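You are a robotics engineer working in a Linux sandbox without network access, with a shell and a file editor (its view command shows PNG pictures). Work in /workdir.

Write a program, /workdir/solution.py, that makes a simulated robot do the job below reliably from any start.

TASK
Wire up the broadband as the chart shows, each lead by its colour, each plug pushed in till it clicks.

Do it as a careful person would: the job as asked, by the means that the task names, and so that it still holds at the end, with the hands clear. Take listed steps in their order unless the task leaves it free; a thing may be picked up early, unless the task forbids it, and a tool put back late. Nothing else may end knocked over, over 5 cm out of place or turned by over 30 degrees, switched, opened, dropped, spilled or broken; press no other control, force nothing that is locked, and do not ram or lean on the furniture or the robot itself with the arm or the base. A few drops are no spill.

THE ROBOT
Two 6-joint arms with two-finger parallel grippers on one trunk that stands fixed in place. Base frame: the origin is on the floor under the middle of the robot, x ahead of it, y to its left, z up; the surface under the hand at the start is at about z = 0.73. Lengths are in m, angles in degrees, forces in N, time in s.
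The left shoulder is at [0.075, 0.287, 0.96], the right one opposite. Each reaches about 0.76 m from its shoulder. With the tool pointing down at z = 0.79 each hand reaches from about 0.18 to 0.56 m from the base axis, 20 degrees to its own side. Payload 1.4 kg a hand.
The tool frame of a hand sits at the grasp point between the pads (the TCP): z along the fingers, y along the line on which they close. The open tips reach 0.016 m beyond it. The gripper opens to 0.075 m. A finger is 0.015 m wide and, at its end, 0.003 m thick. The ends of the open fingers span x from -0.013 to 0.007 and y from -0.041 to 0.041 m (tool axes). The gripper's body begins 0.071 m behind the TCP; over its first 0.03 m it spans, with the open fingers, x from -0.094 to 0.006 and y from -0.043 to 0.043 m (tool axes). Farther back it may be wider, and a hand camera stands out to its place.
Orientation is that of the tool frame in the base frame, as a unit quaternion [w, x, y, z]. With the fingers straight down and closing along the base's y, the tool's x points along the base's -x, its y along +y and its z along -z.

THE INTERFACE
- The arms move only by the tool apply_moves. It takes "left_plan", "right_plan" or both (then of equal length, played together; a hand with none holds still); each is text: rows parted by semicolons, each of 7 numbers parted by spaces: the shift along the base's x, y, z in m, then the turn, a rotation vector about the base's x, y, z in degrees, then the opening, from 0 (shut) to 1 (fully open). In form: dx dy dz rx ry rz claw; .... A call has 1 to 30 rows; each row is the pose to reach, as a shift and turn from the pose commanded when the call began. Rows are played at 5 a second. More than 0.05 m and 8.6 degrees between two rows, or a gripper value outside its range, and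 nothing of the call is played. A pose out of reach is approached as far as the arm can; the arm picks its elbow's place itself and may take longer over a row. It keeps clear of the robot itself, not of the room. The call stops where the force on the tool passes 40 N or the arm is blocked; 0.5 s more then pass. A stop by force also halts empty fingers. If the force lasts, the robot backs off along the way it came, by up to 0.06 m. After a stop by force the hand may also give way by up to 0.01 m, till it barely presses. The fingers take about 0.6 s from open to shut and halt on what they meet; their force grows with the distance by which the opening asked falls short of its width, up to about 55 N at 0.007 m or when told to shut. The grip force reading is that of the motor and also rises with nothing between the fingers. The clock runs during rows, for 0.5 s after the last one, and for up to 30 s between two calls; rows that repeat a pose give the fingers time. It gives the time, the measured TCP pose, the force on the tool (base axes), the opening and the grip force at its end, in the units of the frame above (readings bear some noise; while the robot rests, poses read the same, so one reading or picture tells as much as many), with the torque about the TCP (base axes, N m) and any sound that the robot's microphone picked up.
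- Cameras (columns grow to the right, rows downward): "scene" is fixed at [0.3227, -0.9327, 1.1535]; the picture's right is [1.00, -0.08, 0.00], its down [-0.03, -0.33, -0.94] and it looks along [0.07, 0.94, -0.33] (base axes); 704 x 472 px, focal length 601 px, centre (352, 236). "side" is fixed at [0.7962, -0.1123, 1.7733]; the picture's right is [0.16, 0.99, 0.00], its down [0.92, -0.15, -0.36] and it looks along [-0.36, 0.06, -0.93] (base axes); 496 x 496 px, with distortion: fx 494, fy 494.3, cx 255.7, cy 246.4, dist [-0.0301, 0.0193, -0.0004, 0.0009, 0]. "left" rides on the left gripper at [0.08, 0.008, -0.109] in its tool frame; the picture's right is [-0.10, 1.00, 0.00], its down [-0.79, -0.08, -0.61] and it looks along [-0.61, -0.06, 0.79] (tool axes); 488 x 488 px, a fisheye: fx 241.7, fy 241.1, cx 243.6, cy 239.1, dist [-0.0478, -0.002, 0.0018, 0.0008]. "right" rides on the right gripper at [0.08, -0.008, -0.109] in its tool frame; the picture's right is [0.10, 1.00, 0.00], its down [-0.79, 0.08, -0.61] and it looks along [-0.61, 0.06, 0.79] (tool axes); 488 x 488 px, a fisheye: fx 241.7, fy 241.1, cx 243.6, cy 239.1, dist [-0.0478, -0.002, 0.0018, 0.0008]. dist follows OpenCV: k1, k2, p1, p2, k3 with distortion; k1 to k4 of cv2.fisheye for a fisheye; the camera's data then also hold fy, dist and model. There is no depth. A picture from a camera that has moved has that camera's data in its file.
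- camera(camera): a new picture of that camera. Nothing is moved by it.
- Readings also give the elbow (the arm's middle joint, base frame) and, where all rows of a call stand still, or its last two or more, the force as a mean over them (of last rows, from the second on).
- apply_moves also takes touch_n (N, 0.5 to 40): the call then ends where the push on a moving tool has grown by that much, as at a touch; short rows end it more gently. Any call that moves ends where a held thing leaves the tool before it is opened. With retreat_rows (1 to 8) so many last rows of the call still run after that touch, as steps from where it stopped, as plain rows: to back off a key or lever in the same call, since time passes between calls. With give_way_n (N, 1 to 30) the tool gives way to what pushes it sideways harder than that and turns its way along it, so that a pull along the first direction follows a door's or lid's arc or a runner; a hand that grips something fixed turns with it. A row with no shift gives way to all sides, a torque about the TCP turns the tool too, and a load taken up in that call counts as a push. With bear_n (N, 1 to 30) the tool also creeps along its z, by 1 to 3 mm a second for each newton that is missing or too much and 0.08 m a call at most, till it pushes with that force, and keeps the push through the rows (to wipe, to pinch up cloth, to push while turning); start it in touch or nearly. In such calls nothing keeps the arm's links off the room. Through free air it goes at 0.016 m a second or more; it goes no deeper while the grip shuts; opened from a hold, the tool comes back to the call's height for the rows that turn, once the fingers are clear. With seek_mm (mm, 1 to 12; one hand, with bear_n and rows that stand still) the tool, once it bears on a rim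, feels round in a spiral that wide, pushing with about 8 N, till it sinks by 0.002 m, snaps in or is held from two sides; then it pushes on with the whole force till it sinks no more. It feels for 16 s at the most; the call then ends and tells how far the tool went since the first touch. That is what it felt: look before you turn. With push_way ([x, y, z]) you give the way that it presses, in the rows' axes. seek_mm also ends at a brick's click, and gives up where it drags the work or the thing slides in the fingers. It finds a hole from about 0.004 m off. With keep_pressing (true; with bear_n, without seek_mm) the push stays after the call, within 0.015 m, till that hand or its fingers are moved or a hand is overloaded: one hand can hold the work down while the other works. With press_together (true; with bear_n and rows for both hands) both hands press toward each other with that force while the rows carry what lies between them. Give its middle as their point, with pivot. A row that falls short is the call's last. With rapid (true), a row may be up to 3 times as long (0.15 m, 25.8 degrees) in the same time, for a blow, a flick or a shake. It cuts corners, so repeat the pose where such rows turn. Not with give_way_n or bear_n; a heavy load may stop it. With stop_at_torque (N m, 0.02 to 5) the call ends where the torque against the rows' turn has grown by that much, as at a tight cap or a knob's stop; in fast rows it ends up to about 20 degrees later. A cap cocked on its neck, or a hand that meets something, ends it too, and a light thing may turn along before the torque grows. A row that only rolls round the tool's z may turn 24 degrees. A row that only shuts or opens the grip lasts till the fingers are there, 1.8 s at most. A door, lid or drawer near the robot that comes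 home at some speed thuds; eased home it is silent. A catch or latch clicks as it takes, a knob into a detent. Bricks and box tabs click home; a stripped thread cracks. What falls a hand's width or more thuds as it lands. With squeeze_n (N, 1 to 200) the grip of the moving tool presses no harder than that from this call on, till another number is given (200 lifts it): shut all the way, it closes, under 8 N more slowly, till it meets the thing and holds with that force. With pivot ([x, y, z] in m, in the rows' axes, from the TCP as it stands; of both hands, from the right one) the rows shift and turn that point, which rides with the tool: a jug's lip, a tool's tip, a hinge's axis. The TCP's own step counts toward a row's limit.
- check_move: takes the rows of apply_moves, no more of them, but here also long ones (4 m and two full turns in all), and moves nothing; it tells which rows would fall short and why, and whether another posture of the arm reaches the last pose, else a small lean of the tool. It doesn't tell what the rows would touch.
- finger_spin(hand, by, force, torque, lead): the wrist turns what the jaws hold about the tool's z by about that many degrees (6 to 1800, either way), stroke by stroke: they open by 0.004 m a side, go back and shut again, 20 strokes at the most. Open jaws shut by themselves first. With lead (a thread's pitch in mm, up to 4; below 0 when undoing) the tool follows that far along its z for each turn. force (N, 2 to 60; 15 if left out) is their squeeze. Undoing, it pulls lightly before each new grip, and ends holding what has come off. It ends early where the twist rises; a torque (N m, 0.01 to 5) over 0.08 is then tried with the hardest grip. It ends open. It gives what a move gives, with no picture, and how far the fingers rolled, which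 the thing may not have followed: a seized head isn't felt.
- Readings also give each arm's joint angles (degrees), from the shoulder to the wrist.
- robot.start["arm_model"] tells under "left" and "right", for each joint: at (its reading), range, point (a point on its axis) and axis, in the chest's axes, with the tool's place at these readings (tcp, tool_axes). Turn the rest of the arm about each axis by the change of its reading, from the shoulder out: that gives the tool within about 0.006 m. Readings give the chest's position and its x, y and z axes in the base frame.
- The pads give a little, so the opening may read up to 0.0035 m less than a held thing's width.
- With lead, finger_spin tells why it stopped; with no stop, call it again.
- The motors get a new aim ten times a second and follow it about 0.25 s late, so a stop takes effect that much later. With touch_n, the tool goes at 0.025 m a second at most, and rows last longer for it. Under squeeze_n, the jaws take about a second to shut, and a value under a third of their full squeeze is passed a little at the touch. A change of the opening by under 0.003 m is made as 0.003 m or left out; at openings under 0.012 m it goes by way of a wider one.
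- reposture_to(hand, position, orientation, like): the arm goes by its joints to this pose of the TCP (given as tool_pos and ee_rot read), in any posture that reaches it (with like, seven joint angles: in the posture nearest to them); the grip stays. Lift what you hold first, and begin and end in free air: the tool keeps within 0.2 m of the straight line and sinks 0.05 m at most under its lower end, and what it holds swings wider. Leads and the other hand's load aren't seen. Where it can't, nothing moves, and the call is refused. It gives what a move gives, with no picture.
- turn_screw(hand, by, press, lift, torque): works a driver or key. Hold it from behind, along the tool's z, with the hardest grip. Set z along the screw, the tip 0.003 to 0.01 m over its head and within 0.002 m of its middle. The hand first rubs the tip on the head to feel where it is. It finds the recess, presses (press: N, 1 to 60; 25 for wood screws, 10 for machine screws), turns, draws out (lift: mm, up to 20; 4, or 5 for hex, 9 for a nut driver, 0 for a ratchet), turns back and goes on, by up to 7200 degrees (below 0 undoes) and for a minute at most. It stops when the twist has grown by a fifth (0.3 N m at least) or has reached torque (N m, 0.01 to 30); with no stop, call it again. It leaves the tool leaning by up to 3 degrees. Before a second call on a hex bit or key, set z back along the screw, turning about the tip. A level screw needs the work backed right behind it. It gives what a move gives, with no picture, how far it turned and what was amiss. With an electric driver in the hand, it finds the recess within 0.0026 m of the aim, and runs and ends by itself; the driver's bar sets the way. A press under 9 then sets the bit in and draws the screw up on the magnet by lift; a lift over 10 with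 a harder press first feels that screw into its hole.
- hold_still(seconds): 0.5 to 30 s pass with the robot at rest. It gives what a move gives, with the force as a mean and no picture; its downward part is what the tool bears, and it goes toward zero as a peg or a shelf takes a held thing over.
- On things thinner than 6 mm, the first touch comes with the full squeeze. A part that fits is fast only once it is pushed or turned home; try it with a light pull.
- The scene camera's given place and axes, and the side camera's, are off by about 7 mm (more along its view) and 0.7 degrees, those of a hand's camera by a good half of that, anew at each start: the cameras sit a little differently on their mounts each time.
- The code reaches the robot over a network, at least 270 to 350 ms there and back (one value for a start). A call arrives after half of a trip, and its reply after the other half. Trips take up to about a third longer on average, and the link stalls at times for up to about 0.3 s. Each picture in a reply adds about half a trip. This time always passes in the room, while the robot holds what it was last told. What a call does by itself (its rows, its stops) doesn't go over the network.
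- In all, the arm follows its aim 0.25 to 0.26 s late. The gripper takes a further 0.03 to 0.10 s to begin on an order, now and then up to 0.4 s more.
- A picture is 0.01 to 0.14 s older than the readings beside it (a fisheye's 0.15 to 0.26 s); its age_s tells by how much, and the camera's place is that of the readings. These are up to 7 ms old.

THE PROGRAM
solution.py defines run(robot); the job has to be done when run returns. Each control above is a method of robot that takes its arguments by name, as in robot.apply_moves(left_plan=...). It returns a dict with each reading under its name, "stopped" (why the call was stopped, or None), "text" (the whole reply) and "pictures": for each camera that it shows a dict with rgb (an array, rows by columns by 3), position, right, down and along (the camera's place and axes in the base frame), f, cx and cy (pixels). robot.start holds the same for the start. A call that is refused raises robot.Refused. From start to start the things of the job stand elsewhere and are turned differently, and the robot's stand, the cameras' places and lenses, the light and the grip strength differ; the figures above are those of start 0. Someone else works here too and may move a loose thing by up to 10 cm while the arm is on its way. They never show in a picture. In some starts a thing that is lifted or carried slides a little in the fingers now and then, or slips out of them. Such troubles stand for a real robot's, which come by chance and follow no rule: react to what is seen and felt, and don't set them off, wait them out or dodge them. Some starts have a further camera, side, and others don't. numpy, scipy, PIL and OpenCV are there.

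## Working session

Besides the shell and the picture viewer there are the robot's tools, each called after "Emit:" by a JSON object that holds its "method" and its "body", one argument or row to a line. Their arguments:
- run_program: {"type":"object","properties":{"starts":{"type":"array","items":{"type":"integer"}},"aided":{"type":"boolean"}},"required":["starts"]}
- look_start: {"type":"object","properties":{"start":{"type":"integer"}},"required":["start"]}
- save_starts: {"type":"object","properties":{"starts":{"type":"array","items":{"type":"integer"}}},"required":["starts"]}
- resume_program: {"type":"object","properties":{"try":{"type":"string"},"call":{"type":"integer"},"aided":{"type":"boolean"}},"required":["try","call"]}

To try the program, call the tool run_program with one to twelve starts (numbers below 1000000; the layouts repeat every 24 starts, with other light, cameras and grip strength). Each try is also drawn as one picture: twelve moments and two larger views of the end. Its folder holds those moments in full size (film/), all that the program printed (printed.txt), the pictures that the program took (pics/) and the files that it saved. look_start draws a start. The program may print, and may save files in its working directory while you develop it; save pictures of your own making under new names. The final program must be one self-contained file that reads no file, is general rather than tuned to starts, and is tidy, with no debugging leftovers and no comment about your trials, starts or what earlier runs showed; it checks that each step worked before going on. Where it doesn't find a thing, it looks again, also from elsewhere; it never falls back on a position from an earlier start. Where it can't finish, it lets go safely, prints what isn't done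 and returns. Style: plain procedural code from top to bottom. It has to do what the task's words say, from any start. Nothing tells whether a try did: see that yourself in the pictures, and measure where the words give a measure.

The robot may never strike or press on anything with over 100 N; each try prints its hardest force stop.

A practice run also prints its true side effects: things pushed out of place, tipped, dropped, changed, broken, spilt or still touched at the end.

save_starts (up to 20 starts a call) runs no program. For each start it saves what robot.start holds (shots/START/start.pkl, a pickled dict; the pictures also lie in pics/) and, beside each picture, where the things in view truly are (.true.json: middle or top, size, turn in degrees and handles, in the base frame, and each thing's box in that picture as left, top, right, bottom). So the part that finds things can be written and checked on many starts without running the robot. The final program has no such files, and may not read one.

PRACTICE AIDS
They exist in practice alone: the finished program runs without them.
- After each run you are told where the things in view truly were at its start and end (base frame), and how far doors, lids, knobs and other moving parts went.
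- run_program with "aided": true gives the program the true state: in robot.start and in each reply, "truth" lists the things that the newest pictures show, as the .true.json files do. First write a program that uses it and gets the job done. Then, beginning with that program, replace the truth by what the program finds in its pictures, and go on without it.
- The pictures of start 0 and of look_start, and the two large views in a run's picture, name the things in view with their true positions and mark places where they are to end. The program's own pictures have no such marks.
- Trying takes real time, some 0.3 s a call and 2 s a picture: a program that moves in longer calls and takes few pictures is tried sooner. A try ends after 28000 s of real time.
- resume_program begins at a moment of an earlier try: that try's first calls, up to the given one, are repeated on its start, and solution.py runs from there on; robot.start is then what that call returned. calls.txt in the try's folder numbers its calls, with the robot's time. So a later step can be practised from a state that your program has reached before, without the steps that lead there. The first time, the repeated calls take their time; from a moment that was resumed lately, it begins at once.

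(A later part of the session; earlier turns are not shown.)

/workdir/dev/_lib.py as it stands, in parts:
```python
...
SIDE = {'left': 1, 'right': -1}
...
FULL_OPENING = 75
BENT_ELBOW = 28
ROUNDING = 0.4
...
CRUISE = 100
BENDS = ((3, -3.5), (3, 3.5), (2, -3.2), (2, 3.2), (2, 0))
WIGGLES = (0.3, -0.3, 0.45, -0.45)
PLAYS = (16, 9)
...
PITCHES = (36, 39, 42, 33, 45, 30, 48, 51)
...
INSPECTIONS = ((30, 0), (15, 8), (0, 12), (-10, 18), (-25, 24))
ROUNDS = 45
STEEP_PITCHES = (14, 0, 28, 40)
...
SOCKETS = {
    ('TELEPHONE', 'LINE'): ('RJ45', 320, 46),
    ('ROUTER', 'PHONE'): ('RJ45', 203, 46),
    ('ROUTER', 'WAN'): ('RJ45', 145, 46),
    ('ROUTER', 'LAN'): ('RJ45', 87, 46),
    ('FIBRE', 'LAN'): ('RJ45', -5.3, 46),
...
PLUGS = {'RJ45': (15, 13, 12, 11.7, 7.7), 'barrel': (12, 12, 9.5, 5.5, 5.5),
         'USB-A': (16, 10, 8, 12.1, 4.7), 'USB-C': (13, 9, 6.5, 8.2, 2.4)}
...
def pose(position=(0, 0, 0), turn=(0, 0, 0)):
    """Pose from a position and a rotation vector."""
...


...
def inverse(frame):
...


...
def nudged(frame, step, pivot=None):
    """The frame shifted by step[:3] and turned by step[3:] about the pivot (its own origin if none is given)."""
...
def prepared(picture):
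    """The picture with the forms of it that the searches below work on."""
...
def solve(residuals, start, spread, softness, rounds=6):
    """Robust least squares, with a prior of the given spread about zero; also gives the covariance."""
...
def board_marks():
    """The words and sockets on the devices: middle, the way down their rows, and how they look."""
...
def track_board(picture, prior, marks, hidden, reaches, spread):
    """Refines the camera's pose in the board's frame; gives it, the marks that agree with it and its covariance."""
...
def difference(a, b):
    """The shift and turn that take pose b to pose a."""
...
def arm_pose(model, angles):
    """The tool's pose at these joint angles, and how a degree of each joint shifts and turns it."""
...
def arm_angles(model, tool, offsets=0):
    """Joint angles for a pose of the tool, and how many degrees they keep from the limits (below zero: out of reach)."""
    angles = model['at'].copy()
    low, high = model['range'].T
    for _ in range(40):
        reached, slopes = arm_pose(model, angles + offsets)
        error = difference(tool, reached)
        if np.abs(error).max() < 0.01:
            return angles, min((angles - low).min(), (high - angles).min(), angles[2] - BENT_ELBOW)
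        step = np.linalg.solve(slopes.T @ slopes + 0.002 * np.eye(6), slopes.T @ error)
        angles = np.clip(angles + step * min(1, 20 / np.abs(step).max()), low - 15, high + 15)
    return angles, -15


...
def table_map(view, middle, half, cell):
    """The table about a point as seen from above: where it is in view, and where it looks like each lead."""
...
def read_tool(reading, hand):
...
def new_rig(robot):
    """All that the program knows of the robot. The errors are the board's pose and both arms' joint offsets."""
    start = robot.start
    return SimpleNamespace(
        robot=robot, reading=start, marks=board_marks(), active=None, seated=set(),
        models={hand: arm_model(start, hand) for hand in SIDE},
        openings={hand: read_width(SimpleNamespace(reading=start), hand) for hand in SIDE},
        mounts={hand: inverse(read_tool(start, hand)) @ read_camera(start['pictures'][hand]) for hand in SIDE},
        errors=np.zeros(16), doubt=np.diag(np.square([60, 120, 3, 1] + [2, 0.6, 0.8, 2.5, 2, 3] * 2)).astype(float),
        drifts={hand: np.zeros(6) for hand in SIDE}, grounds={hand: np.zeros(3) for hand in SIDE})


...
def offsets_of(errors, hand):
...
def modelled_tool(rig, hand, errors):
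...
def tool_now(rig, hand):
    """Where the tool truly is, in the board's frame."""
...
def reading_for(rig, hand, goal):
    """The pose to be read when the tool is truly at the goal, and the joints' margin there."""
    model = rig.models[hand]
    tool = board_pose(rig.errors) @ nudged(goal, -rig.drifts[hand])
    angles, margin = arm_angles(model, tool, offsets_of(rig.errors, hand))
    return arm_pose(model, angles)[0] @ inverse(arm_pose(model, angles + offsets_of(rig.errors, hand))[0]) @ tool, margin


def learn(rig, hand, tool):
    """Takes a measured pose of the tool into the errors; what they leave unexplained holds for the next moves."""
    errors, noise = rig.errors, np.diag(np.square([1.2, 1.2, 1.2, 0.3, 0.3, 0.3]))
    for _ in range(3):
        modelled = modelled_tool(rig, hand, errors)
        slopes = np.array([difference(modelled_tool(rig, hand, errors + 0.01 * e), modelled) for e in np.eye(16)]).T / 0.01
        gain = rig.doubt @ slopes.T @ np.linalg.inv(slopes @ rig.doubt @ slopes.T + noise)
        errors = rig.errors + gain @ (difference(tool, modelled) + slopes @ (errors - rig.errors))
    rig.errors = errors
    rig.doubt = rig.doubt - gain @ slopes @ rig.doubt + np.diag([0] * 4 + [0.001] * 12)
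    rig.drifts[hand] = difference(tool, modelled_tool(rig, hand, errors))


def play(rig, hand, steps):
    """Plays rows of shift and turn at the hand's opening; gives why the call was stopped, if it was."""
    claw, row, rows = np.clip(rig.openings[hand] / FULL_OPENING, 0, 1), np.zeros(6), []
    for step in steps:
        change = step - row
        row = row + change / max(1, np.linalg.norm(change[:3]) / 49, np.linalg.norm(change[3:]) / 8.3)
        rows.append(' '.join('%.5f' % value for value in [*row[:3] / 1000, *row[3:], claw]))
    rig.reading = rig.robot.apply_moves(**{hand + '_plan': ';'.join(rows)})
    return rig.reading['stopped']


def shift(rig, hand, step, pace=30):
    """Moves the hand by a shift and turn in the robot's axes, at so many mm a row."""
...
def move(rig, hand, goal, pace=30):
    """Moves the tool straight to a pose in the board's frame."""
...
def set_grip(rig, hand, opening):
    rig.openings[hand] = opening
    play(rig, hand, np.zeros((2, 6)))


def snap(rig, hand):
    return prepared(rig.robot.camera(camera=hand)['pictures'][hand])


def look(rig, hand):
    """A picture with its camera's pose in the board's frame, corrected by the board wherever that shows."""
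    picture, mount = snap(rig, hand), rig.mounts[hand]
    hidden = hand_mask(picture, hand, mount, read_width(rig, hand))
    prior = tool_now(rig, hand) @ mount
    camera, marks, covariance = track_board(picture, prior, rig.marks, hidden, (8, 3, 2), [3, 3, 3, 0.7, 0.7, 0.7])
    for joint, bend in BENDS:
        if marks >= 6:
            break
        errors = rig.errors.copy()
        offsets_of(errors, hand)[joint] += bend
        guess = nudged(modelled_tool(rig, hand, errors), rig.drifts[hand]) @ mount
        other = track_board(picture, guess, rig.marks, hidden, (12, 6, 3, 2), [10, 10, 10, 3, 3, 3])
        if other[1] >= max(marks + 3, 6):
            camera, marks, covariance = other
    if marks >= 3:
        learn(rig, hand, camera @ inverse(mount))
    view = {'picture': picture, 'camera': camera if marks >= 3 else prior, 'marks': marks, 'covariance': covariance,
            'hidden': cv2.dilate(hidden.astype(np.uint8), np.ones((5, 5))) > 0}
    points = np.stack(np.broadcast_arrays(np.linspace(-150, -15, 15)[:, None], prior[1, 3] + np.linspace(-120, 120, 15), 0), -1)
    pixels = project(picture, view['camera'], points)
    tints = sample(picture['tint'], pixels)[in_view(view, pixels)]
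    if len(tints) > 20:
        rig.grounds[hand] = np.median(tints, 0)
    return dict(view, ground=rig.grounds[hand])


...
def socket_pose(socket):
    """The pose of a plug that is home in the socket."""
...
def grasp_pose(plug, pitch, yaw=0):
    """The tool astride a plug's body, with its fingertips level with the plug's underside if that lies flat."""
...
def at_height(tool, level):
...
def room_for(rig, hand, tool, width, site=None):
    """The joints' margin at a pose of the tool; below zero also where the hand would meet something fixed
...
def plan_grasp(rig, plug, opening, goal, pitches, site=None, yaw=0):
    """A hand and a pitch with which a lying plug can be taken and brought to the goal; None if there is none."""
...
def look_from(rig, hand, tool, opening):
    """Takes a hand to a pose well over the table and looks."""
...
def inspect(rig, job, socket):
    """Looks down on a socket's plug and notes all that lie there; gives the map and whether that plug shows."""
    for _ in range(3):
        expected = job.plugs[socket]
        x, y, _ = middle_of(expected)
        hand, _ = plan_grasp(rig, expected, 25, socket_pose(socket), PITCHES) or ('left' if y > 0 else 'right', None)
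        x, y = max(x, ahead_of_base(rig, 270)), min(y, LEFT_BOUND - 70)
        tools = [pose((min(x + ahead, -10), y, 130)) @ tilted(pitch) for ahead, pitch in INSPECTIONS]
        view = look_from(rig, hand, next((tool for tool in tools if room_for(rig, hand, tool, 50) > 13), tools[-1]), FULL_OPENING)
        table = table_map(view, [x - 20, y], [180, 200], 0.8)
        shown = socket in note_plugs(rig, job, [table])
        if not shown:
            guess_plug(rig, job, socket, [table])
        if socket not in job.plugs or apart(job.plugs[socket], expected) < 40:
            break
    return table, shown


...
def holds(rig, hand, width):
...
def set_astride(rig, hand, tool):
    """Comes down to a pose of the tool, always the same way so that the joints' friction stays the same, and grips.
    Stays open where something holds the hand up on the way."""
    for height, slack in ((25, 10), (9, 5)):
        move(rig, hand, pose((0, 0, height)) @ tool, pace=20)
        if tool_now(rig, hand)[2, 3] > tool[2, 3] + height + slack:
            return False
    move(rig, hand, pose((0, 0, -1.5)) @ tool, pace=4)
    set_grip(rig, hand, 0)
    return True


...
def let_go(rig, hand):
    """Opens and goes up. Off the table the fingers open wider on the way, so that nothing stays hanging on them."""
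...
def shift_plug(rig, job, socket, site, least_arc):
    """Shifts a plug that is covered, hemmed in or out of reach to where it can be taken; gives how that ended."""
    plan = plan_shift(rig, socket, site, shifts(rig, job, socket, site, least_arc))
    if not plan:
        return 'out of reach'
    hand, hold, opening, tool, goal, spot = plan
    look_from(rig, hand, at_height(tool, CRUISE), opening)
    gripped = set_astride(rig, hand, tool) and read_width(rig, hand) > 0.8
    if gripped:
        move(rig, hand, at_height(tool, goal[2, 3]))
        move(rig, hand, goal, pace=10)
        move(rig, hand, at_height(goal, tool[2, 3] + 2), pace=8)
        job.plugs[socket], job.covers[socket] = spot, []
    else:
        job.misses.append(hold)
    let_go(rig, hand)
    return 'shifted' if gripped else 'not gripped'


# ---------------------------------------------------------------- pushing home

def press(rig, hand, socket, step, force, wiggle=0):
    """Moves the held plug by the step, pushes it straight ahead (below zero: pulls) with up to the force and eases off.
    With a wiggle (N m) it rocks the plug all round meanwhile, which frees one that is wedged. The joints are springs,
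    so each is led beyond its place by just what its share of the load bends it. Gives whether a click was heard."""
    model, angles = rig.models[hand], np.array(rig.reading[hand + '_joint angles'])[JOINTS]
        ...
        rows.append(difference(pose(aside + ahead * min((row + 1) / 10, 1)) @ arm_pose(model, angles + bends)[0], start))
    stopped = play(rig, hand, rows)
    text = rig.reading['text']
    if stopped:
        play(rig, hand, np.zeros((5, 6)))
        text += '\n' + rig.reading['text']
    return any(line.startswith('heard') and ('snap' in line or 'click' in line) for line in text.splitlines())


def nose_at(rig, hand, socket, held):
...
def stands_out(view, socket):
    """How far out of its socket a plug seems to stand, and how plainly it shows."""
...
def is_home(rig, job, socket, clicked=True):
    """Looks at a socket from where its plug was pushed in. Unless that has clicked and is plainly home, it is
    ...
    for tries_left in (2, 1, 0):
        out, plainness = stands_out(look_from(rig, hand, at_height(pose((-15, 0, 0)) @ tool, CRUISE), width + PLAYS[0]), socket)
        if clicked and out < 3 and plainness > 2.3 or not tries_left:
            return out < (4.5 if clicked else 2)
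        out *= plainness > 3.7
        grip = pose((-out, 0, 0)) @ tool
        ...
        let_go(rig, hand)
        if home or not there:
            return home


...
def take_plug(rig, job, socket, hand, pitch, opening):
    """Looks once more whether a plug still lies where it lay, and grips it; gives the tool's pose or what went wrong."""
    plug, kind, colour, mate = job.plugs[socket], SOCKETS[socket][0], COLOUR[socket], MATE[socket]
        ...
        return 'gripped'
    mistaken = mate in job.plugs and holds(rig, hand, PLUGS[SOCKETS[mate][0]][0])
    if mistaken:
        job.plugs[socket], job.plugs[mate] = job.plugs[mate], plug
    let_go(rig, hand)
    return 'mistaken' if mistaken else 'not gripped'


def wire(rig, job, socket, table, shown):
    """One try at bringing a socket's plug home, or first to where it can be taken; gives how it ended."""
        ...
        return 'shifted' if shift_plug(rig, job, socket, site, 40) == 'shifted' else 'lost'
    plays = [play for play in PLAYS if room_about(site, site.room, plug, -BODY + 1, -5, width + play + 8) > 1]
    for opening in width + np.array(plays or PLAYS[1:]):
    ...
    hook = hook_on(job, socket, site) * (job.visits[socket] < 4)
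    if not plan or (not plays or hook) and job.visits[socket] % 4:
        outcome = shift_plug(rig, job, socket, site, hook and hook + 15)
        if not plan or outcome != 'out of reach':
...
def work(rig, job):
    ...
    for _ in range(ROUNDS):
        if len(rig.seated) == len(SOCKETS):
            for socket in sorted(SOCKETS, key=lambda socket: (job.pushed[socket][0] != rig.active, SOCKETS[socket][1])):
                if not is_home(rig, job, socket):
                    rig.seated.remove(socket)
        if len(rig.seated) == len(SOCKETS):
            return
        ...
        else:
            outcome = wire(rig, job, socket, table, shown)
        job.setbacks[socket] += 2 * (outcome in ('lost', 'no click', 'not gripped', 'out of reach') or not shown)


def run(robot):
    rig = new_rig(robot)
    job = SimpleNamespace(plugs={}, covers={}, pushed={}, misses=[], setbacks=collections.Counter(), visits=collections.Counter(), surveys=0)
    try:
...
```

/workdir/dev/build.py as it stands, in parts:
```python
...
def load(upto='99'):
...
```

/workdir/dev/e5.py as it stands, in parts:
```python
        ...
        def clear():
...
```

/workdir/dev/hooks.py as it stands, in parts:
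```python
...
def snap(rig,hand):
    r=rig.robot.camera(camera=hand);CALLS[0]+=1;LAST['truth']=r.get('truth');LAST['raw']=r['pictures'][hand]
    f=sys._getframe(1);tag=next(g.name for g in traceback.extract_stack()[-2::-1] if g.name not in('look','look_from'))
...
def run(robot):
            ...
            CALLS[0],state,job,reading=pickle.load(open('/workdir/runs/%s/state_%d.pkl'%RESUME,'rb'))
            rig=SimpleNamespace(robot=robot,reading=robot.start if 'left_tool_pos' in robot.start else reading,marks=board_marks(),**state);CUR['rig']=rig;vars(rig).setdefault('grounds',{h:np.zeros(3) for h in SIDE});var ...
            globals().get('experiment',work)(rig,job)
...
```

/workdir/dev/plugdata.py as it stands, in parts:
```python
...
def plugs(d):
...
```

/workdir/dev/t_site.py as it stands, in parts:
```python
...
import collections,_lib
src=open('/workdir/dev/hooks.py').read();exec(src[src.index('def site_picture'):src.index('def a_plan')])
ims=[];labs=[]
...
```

```bash
cd /workdir; cp -r src dev/src_v5; python - <<'E'
import re
def sub(f,a,b,n=1):
    s=open(f).read();assert s.count(a)>=1,(f,a);assert n==0 or s.count(a)==n,(f,a,s.count(a));open(f,'w').write(s.replace(a,b))
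A,R,W,C='src/40_arm.py','src/60_rig.py','src/80_work.py','src/01_const.py'
sub(A,'''    """Joint angles for a pose of the tool, and how many degrees they keep from the limits (below zero: out of reach)."""''','''    """Joint angles for a pose of the tool, and how many degrees they keep from the limits (below zero: out of reach)."""''')
sub(A,'return angles, min((angles - low).min(), (high - angles).min(), angles[2] - BENT_ELBOW)','return angles, min((angles - low).min(), (high - angles).min())')
sub(R,'''    """The pose to be read when the tool is truly at the goal, and the joints' margin there."""''','''    """The pose to be read when the tool is truly at the goal, and the joints' margin there. A stretched arm
    goes unsteadily, so the elbow has to stay bent, most of all for a grip on the table."""''')
sub(R,'''    return arm_pose(model, angles)[0] @ inverse(arm_pose(model, angles + offsets_of(rig.errors, hand))[0]) @ tool, margin
''','''    error = arm_pose(model, angles + offsets_of(rig.errors, hand))[0] @ inverse(arm_pose(model, angles)[0])
    return inverse(error) @ tool, min(margin, angles[2] - (TABLE_ELBOW if goal[2, 3] < 35 else BENT_ELBOW))
''')
sub(C,'BENT_ELBOW = 28','BENT_ELBOW, TABLE_ELBOW = 28, 46')
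sub(C,'BENDS = ((3, -3.5), (3, 3.5), (2, -3.2), (2, 3.2), (2, 0))','BENDS = ((2, 0), (3, -3.5), (3, 3.5), (2, -3.8), (2, 3.8))\nTIP_OVER = 55')
sub(C,'ROUNDS = 45','ROUNDS = 70')
# learning
sub(R,'''    errors, noise = rig.errors, np.diag(np.square([1.2, 1.2, 1.2, 0.3, 0.3, 0.3]))
    for _ in range(3):
        modelled = modelled_tool(rig, hand, errors)
        slopes = np.array([difference(modelled_tool(rig, hand, errors + 0.01 * e), modelled) for e in np.eye(16)]).T / 0.01
        gain = rig.doubt @ slopes.T @ np.linalg.inv(slopes @ rig.doubt @ slopes.T + noise)
        errors = rig.errors + gain @ (difference(tool, modelled) + slopes @ (errors - rig.errors))
''','''    errors, noise = rig.errors, np.diag(np.square([1.2, 1.2, 1.2, 0.3, 0.3, 0.3]))
    for _ in range(3):
        modelled = modelled_tool(rig, hand, errors)
        slopes = np.array([difference(modelled_tool(rig, hand, errors + 0.01 * e), modelled) for e in np.eye(16)]).T / 0.01
        news, spread = difference(tool, modelled) + slopes @ (errors - rig.errors), slopes @ rig.doubt @ slopes.T
        surprise = news @ np.linalg.solve(spread + noise, news) / 20
        gain = rig.doubt @ slopes.T @ np.linalg.inv(spread + noise * max(surprise, 1))
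        errors = rig.errors + gain @ news
''')
sub(R,"guess = nudged(modelled_tool(rig, hand, errors), rig.drifts[hand]) @ mount\n        other = track_board(picture, guess,","other = track_board(picture, modelled_tool(rig, hand, errors) @ mount,")
sub(R,"        if other[1] >= max(marks + 3, 6):","        if other[1] >= max(marks + 3, 5):")
# sounds
sub(R,"active=None, seated=set(),","active=None, seated=set(), sounds=set(),")
sub(R,'''def play(rig, hand, steps):''','''def listen(rig, reply):
    """Notes the sounds that a reply tells of."""
    for line in reply['text'].splitlines():
        if line.startswith('heard'):
            rig.sounds |= {sound for sound in ('snap', 'click', 'pop') if sound in line}
    return reply


def play(rig, hand, steps):''')
sub(R,"rig.reading = rig.robot.apply_moves(**{hand + '_plan': ';'.join(rows)})","rig.reading = listen(rig, rig.robot.apply_moves(**{hand + '_plan': ';'.join(rows)}))")
sub(R,"return prepared(rig.robot.camera(camera=hand)['pictures'][hand])","return prepared(listen(rig, rig.robot.camera(camera=hand))['pictures'][hand])")
sub(W,'''    stopped = play(rig, hand, rows)
    text = rig.reading['text']
    if stopped:
        play(rig, hand, np.zeros((5, 6)))
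        text += '\\n' + rig.reading['text']
    return any(line.startswith('heard') and ('snap' in line or 'click' in line) for line in text.splitlines())
''','''    rig.sounds -= CLICKS
    if play(rig, hand, rows):
        play(rig, hand, np.zeros((5, 6)))
    return bool(rig.sounds & CLICKS)
''')
sub(C,'TIP_OVER = 55',"TIP_OVER = 55\nCLICKS = {'snap', 'click'}")
sub(R,"for sound in ('snap', 'click', 'pop') if","for sound in CLICKS | {'pop'} if")
# drift fades
sub(W,'''    rig.openings[hand] = opening
    move(rig, hand, tool, pace=45)
''','''    rig.openings[hand] = opening
    rig.drifts[hand] *= np.exp(-np.square(difference(tool, tool_now(rig, hand)) / np.repeat([250, 50], 3)).sum())
    move(rig, hand, tool, pace=45)
''')
# inspection
sub(W,'''        hand, _ = plan_grasp(rig, expected, 25, socket_pose(socket), PITCHES) or ('left' if y > 0 else 'right', None)
''','''        best, _ = plan_grasp(rig, expected, 25, socket_pose(socket), PITCHES) or ('left' if y > 0 else 'right', None)
''')
sub(W,'''        view = look_from(rig, hand, next((tool for tool in tools if room_for(rig, hand, tool, 50) > 13), tools[-1]), FULL_OPENING)
        table = table_map(view, [x - 20, y], [180, 200], 0.8)
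''','''        hand, tool = max(itertools.product(sorted(SIDE, key=lambda hand: hand != best), tools),
                         key=lambda choice: min(room_for(rig, *choice, 50), 13))
        table = table_map(look_from(rig, hand, tool, FULL_OPENING), [x - 20, y], [180, 200], 0.8)
''')
sub(W,'''        move(rig, hand, pose((0, 0, height)) @ tool, pace=20)
        if tool_now(rig, hand)[2, 3] > tool[2, 3] + height + slack:
            return False
''','''        for _ in range(2):
            stopped = move(rig, hand, pose((0, 0, height)) @ tool, pace=20)
            held_up = tool_now(rig, hand)[2, 3] > tool[2, 3] + height + slack
            if stopped or not held_up:
                break
        if held_up:
            return False
''')
sub(W,'''        move(rig, hand, goal, pace=10)
        move(rig, hand, at_height(goal, tool[2, 3] + 2), pace=8)
''','''        stopped = move(rig, hand, goal, pace=10)
        lag = difference(reading_for(rig, hand, goal)[0], read_tool(rig.reading, hand))
        if np.linalg.norm(lag[:2]) > 10 and not stopped:
            shift(rig, hand, -lag, pace=10)
        move(rig, hand, at_height(tool_now(rig, hand), tool[2, 3] + 2), pace=8)
''')
sub(W,'''# ---------------------------------------------------------------- pushing home
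''','''def tip_over(rig, job, socket, site):
    """Lays a plug that stands on its narrow side flat, each time the other way round; gives how that ended."""
    plug, (width, height, *_) = job.plugs[socket], PLUGS[SOCKETS[socket][0]]
    for turn in np.array([TIP_OVER, -TIP_OVER]) * (-1) ** job.outcomes[socket].count('tipped'):
        goal = pose((0, 0, 7)) @ plug @ pose(turn=(turn, 0, 0))
        plan = plan_grasp(rig, plug, width + PLAYS[1], goal, STEEP_PITCHES, site)
        if plan:
            break
    else:
        return shift_plug(rig, job, socket, site, 0)
    hand, tool = plan[0], grasp_pose(plug, plan[1])
    look_from(rig, hand, at_height(tool, CRUISE), width + PLAYS[1])
    gripped = set_astride(rig, hand, tool) and holds(rig, hand, height)
    if gripped:
        tipped = goal @ inverse(plug) @ tool
        for step in (pose((0, 0, 20)) @ tool, pose((0, 0, 14)) @ tipped, tipped):
            move(rig, hand, step, pace=8)
        set_grip(rig, hand, height + 5)
        move(rig, hand, pose((0, 0, 4)) @ tipped @ pose((0, 0, -30)), pace=8)
    let_go(rig, hand)
    return 'tipped' if gripped else 'not gripped'


# ---------------------------------------------------------------- pushing home
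''')
sub(W,'''        out, plainness = stands_out(look_from(rig, hand, at_height(pose((-15, 0, 0)) @ tool, CRUISE), width + PLAYS[0]), socket)
        if clicked and out < 3 and plainness > 2.3 or not tries_left:
            return out < (4.5 if clicked else 2)
''','''        view = look_from(rig, hand, at_height(pose((-15, 0, 0)) @ tool, CRUISE), width + PLAYS[0])
        out, plainness = stands_out(view, socket)
        if clicked and out < 4.6 - 1.6 * tries_left and plainness > 2.3 or not tries_left:
            return out < (4.5 if clicked else 2)
''')
sub(W,'''        if home or not there:
            return home
''','''        if not there:
            return clicked and 'pop' not in rig.sounds and (plainness > 1.5 or view['marks'] < 6)
        if home:
            return True
''')
sub(W,'''    mistaken = mate in job.plugs and holds(rig, hand, PLUGS[SOCKETS[mate][0]][0])
    if mistaken:
        job.plugs[socket], job.plugs[mate] = job.plugs[mate], plug
    let_go(rig, hand)
    return 'mistaken' if mistaken else 'not gripped'
''','''    outcome = 'on its side' if any(holds(rig, hand, PLUGS[SOCKETS[end][0]][1]) for end in (socket, mate)) else 'not gripped'
    if mate in job.plugs and holds(rig, hand, PLUGS[SOCKETS[mate][0]][0]):
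        job.plugs[socket], job.plugs[mate], outcome = job.plugs[mate], plug, 'mistaken'
    let_go(rig, hand)
    return outcome
''')
sub(W,'''    """Looks once more whether a plug still lies where it lay, and grips it; gives the tool's pose or what went wrong."""''','''    """Looks once more whether a plug still lies where it lay, and grips it; gives 'gripped' or what went wrong."""''')
sub(W,'''    plays = [play for play in PLAYS if room_about''','''    past = job.outcomes[socket]
    if past[-1:] == ['on its side']:
        return tip_over(rig, job, socket, site)
    plays = [play for play in PLAYS if room_about''')
sub(W,'''    if not plan or (not plays or hook) and job.visits[socket] % 4:
''','''    stuck = sum(outcome in ('no click', 'not gripped', 'moved') for outcome in past[-3:]) == 3
    if not plan or stuck or (not plays or hook) and job.visits[socket] % 4:
''')
sub(W,'''        if len(rig.seated) == len(SOCKETS):
            for socket in sorted(SOCKETS, key=lambda socket: (job.pushed[socket][0] != rig.active, SOCKETS[socket][1])):
                if not is_home(rig, job, socket):
                    rig.seated.remove(socket)
''','''        if len(rig.seated) == len(SOCKETS) or 'pop' in rig.sounds:
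            for socket in sorted(rig.seated, key=lambda socket: (job.pushed[socket][0] != rig.active, SOCKETS[socket][1])):
                if not is_home(rig, job, socket):
                    rig.seated.remove(socket)
                    outcome = 'lost'
            rig.sounds.clear()
''')
sub(W,'''            outcome = wire(rig, job, socket, table, shown)
''','''            outcome = wire(rig, job, socket, table, shown)
            job.outcomes[socket].append(outcome)
''')
sub(W,"visits=collections.Counter(), surveys=0)","visits=collections.Counter(), surveys=0,\n                          outcomes=collections.defaultdict(list))")
H='dev/hooks.py'
sub(H,"r=rig.robot.camera(camera=hand);CALLS","r=listen(rig,rig.robot.camera(camera=hand));CALLS")
sub(H,"vars(job).setdefault('covers',{});","vars(job).setdefault('covers',{});vars(job).setdefault('outcomes',collections.defaultdict(list));vars(rig).setdefault('sounds',set());")
E
cat > dev/r.py <<'E'

RESUME=('024_start55',473)
E
python dev/build.py dev/hooks.py dev/r.py; python -c "import solution"; cat > dev/t_look.py <<'E'
# offline look() on logged pictures with the state before them
from common import *
import _lib
for run,I in eval(sys.argv[1]):
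  L=pickle.load(open('/workdir/runs/%s/log.pkl'%run,'rb'));marks=board_marks()
  for i in I:
    e=L[i];rig=SimpleNamespace(**L[i-1]['state']);rig.marks=marks;rig.reading=e['r'];_lib.snap=lambda r,h:prepared(e['pic'])
    a=tool_now(rig,e['h']);v=look(rig,e['h']);print(run,i,e['n'],'->',v['marks'],difference(tool_now(rig,e['h']),a).round(1))
E
cd dev; python t_look.py "[('024_start54',[41,43,85,87,103]),('024_start55',[78,80,82,84,86])]"
```

```text
024_start54 41 1 -> 17 [-18.3 -23.7 -35.9  -5.4   4.8  -0.1]
024_start54 43 0 -> 16 [-10.3 -19.  -28.   -4.5   2.9   0.6]
024_start54 85 0 -> 0 [ 0.  0.  0.  0. -0. -0.]
024_start54 87 1 -> 1 [ 0.  0.  0. -0. -0.  0.]
024_start54 103 1 -> 12 [ -8.   -9.6 -16.5  -1.3   2.8  -0.2]
024_start55 78 0 -> 0 [ 0.  0.  0. -0. -0.  0.]
024_start55 80 1 -> 13 [19.6 26.4 41.1  5.5 -4.2 -0.2]
024_start55 82 0 -> 0 [ 0.  0.  0.  0. -0.  0.]
024_start55 84 1 -> 1 [ 0.  0.  0. -0. -0.  0.]
024_start55 86 1 -> 1 [ 0.  0.  0. -0. -0.  0.]
```

Emit:
{"method": "resume_program", "body": {
  "try": "024_start55",
  "call": 473,
  "aided": true
}}

```text
start 55: the program ran to its end; ended at 2315 s after 736 calls; force stops 0; side effects: none; picture: runs/028_start55/film.png
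truly, at the start (base frame, m): yellow lead middle [0.347, 0.058, 0.732]; yellow plug middle [0.475, 0.091, 0.736], turned -98.0 degrees; yellow plug middle [0.463, -0.004, 0.736], turned -98.0 degrees; blue lead middle [0.327, 0.172, 0.732]; blue plug middle [0.43, 0.252, 0.736], turned -73.0 degrees; blue plug middle [0.458, 0.16, 0.736], turned -73.0 degrees; black lead middle [0.317, -0.354, 0.732]; black plug middle [0.39, -0.246, 0.736], turned -56.0 degrees; black plug middle [0.444, -0.326, 0.736], turned -56.0 degrees; red lead middle [0.355, 0.39, 0.732]; red plug middle [0.475, 0.444, 0.736], turned -87.0 degrees; red plug middle [0.48, 0.348, 0.736], turned -87.0 degrees; white lead middle [0.366, -0.182, 0.732]; white plug middle [0.477, -0.115, 0.735], turned -81.0 degrees; white plug middle [0.492, -0.21, 0.734], turned -81.0 degrees; thumb nut middle [0.33, -0.55, 0.741], turned -90.0 degrees
truly, at the end (base frame, m): yellow lead middle [0.49, 0.064, 0.75]; yellow plug middle [0.547, 0.165, 0.776], turned -89.0 degrees; yellow plug middle [0.649, 0.016, 0.776], turned -91.0 degrees; blue lead middle [0.476, -0.021, 0.768]; blue plug middle [0.547, 0.107, 0.776], turned -89.0 degrees; blue plug middle [0.547, -0.127, 0.776], turned -90.0 degrees; black lead middle [0.501, -0.157, 0.764]; black plug middle [0.648, -0.039, 0.776], turned -89.0 degrees; black plug middle [0.546, -0.272, 0.776], turned -90.0 degrees; red lead middle [0.427, 0.28, 0.752]; red plug middle [0.547, 0.34, 0.776], turned -89.0 degrees; red plug middle [0.547, 0.223, 0.776], turned -89.0 degrees; white lead middle [0.444, -0.247, 0.755]; white plug middle [0.546, -0.328, 0.776], turned -91.0 degrees; white plug middle [0.544, -0.183, 0.776], turned -90.0 degrees; thumb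 nut middle [0.33, -0.55, 0.741], turned -90.0 degrees
```

```bash
cd /workdir; dev/rep.sh 028 | cut -c1-400 | head -50
```

```text
== 028_start55 [1209 2314s] END
    [475 848s] GUESS ('DRIVE', 'LAN') [-40.  69.] 37
    [477 851s] GUESS ('DRIVE', 'LAN') [ -92. -149.] -89
@473 blu/DRI #2r [ -97 -139 ] -100 ERR[-2.84 12.04  0.5 ] g12.2/p51 -> on its side
@491 blu/DRI #4r [ -97 -139 ] -100 ERR[-0.6   9.21  0.5 ] g12.2/p40 -> tipped
@509 blu/DRI #6r [ -85 -140 ] -115 S g2.2/p40 -> shifted
@527 blu/DRI #9r [-231 -50 ] -177 ERR[ 2.37 -7.51  0.5 ] S g11.9/p0 -> shifted
@545 blu/DRI #11l [-244 28 ] -145 S g11.9/p14 -> shifted
@561 blu/DRI #13r [-203 -72 ] -92 g12.2/p51 -> on its side
@576 blu/DRI #15l [-202 -72 ] -91 S g12.2/p14 -> shifted
@590 blu/DRI #17r [-104 -85 ] -41 g12.2/p36 -> on its side
@603 blu/DRI #19r [-104 -86 ] -41 g12.2/p28 -> tipped
@620 blu/DRI #21r [-121 -98 ] -56 g12.2/p36 -> on its side
@633 blu/DRI #23r [-122 -98 ] -55 g12.2/p14 -> tipped
@647 blu/DRI #25r [-123 -100 ] -76 g12.2/p51 -> on its side
@660 blu/DRI #27l [-121 -102 ] -77 g12.2/p14 -> tipped
@675 blu/DRI #29l [-115 -108 ] -81 g12.2/p51 -> on its side
@688 blu/DRI #31l [-113 -108 ] -80 g12.2/p0 -> tipped
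@703 blu/DRI #33l [-105 -113 ] -81 g11.9/p51 -> on its side
@716 blu/DRI #35r [-105 -112 ] -81 g12.2/p0 -> tipped
@732 blu/DRI #37l [-104 -115 ] -83 g12.2/p51 -> on its side
@745 blu/DRI #39r [-104 -114 ] -83 g12.2/p0 -> tipped
@761 blu/DRI #41r [-107 -117 ] -86 ERR[ 1.35 -0.84  3.5 ] g12.2/p51 -> on its side
@774 blu/DRI #43r [-110 -117 ] -87 ERR[1.26 0.13 3.5 ] g12.2/p28 -> tipped
@793 blu/DRI #45r [-102 -117 ] -88 ERR[ 1.23 -0.86  3.5 ] g12.2/p51 -> on its side
@808 blu/DRI #47r [-102 -116 ] -85 ERR[ 1.5  -1.16  3.5 ] g12.2/p0 -> tipped
@824 blu/DRI #49r [-101 -119 ] -85 ERR[ 2.04 -1.81  3.5 ] g12.2/p51 -> on its side
@837 blu/DRI #51r [-102 -119 ] -85 g12.2/p0 -> tipped
@853 blu/DRI #53r [-103 -122 ] -85 ERR[ 1.28 -1.06  3.5 ] g12.2/p51 -> on its side
@866 blu/DRI #55r [-104 -121 ] -86 ERR[ 1.95 -0.53  3.5 ] g12.2/p0 -> tipped
@882 blu/DRI #57r [-101 -124 ] -85 ERR[ 2.18 -1.31  3.5 ] g12.2/p51 -> on its side
@895 blu/DRI #59r [-103 -124 ] -83 ERR[ 1.8  -2.48  3.5 ] g12.2/p0 -> tipped
@911 blu/DRI #61r [-101 -125 ] -85 ERR[2.24 0.11 3.5 ] g12.2/p51 -> on its side
@924 blu/DRI #63r [ -99 -122 ] -83 ERR[ 2.24 -0.57  3.5 ] g12.2/p0 -> tipped
@940 blu/DRI #65r [ -93 -125 ] -81 ERR[ 1.62 -1.6   3.5 ] g12.2/p51 -> on its side
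@953 blu/DRI #67r [ -95 -125 ] -83 ERR[ 1.53 -0.58  3.5 ] g17.6/p0 -> not gripped
@966 blu/DRI #69r [ -97 -125 ] -85 ERR[ 1.51 -1.02  3.5 ] g12.2/p51 -> on its side
@979 blu/DRI #71r [ -97 -125 ] -83 ERR[ 1.69 -1.66  3.5 ] g17.3/p0 -> not gripped
@992 blu/DRI #73r [ -96 -124 ] -83 ERR[ 1.35 -0.72  3.5 ] g12.2/p51 -> on its side
@1005 blu/DRI #75r [ -96 -123 ] -83 ERR[ 2.15 -0.47  3.5 ] g12.2/p0 -> tipped
@1021 blu/DRI #77r [ -87 -127 ] -80 ERR[ 0.62 -0.15  3.5 ] g18.0/p51 -> not gripped
@1034 blu/DRI #79r [ -88 -127 ] -80 ERR[ 0.33 -1.37  3.5 ] g18.4/p51 -> not gripped
@1049 blu/DRI #81r [ -86 -126 ] -80 ERR[-0.06 -1.04  3.5 ] g17.6/p51 -> not gripped
@1064 blu/DRI #83r [ -85 -124 ] -77 ERR[ 0.59 -2.55  3.5 ] S g17.6/p14 -> shifted
@1080 blu/DRI #85r [-82 -86 ] -55 ERR[-0.68 -1.22  3.5 ] g18.7/p36 -> not gripped
@1091 blu/DRI #87r [-83 -86 ] -56 ERR[ 0.37 -0.98  3.5 ] g18.7/p36 -> not gripped
@1102 blu/DRI #89r [-83 -87 ] -57 ERR[ 0.08 -1.16  3.5 ] g18.7/p36 -> not gripped
@1113 blu/DRI #91r [-82 -87 ] -58 ERR[-0.51 -2.21  3.5 ] S g18.4/p14 -> shifted
    [1174 2250s] HOME? #103 USB [2.8 4.6] true-est nose [-1.79  0.72 -0.21
plain: 1
```

```bash
cd /workdir; ls; ls src dev runs 2>/dev/null | head -120; wc -l src/*.py
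```

```text
dev
log.txt
pics
runs
shots
solution.py
src
start0
view
dev:
DB.pkl
HD.pkl
P.pkl
_lib.py
arm.py
ba.py
base0.py
blk.pkl
boards.pkl
build.py
camlib.py
common.py
draw_layouts.py
e1.py
e2.py
e3.py
e4.py
e5.py
e6.py
find.pkl
g1.py
grip.pkl
gripba.py
gripba2.py
hd2.py
held_data.py
hooks.py
layouts.py
mont.py
plugdata.py
r.py
rep.sh
src_v31
src_v4
src_v5
t_blk.py
t_board.py
t_edge.py
t_elbow.py
t_find.py
t_free.py
t_fric.py
t_h2.py
t_h3.py
t_held.py
t_hov.py
t_k.py
t_k2.py
t_k3.py
t_lock.py
t_look.py
t_map.py
t_off.py
t_order.py
t_ov.py
t_plugs.py
t_reach.py
t_site.py
t_still.py
t_trace.py
t_w.py
t_x.py
t_y.py
tex.py
v2.py
views.py
x0.py
x1.py
x2.py
x3.py
x4.py

runs:
002_start1
004_start4
005_start4
006_start1
006_start10
006_start11
006_start12
006_start19
006_start7
007_start1
008_start1
009_start1
010_start1
011_start1
011_start7
012_start1
013_start1
014_start1
015_start1
015_start2
015_start4
015_start7
016_start1
017_start10
017_start13
017_start14
017_start2
018_start0
018_start10
018_start19
018_start2
018_start3
018_start5
019_start24
019_start34
019_start40
019_start41
019_start45
019_start47
020_start34
021_start40
022_start40
023_start34
024_start49
024_start52
024_start54
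   16 src/00_head.py
   41 src/01_const.py
   47 src/02_board.py
   26 src/03_font.py
  119 src/10_geom.py
   70 src/20_hand.py
  176 src/30_board.py
   48 src/40_arm.py
  258 src/50_plugs.py
   66 src/55_held.py
  159 src/60_rig.py
   97 src/70_order.py
  635 src/80_work.py
 1758 total
```

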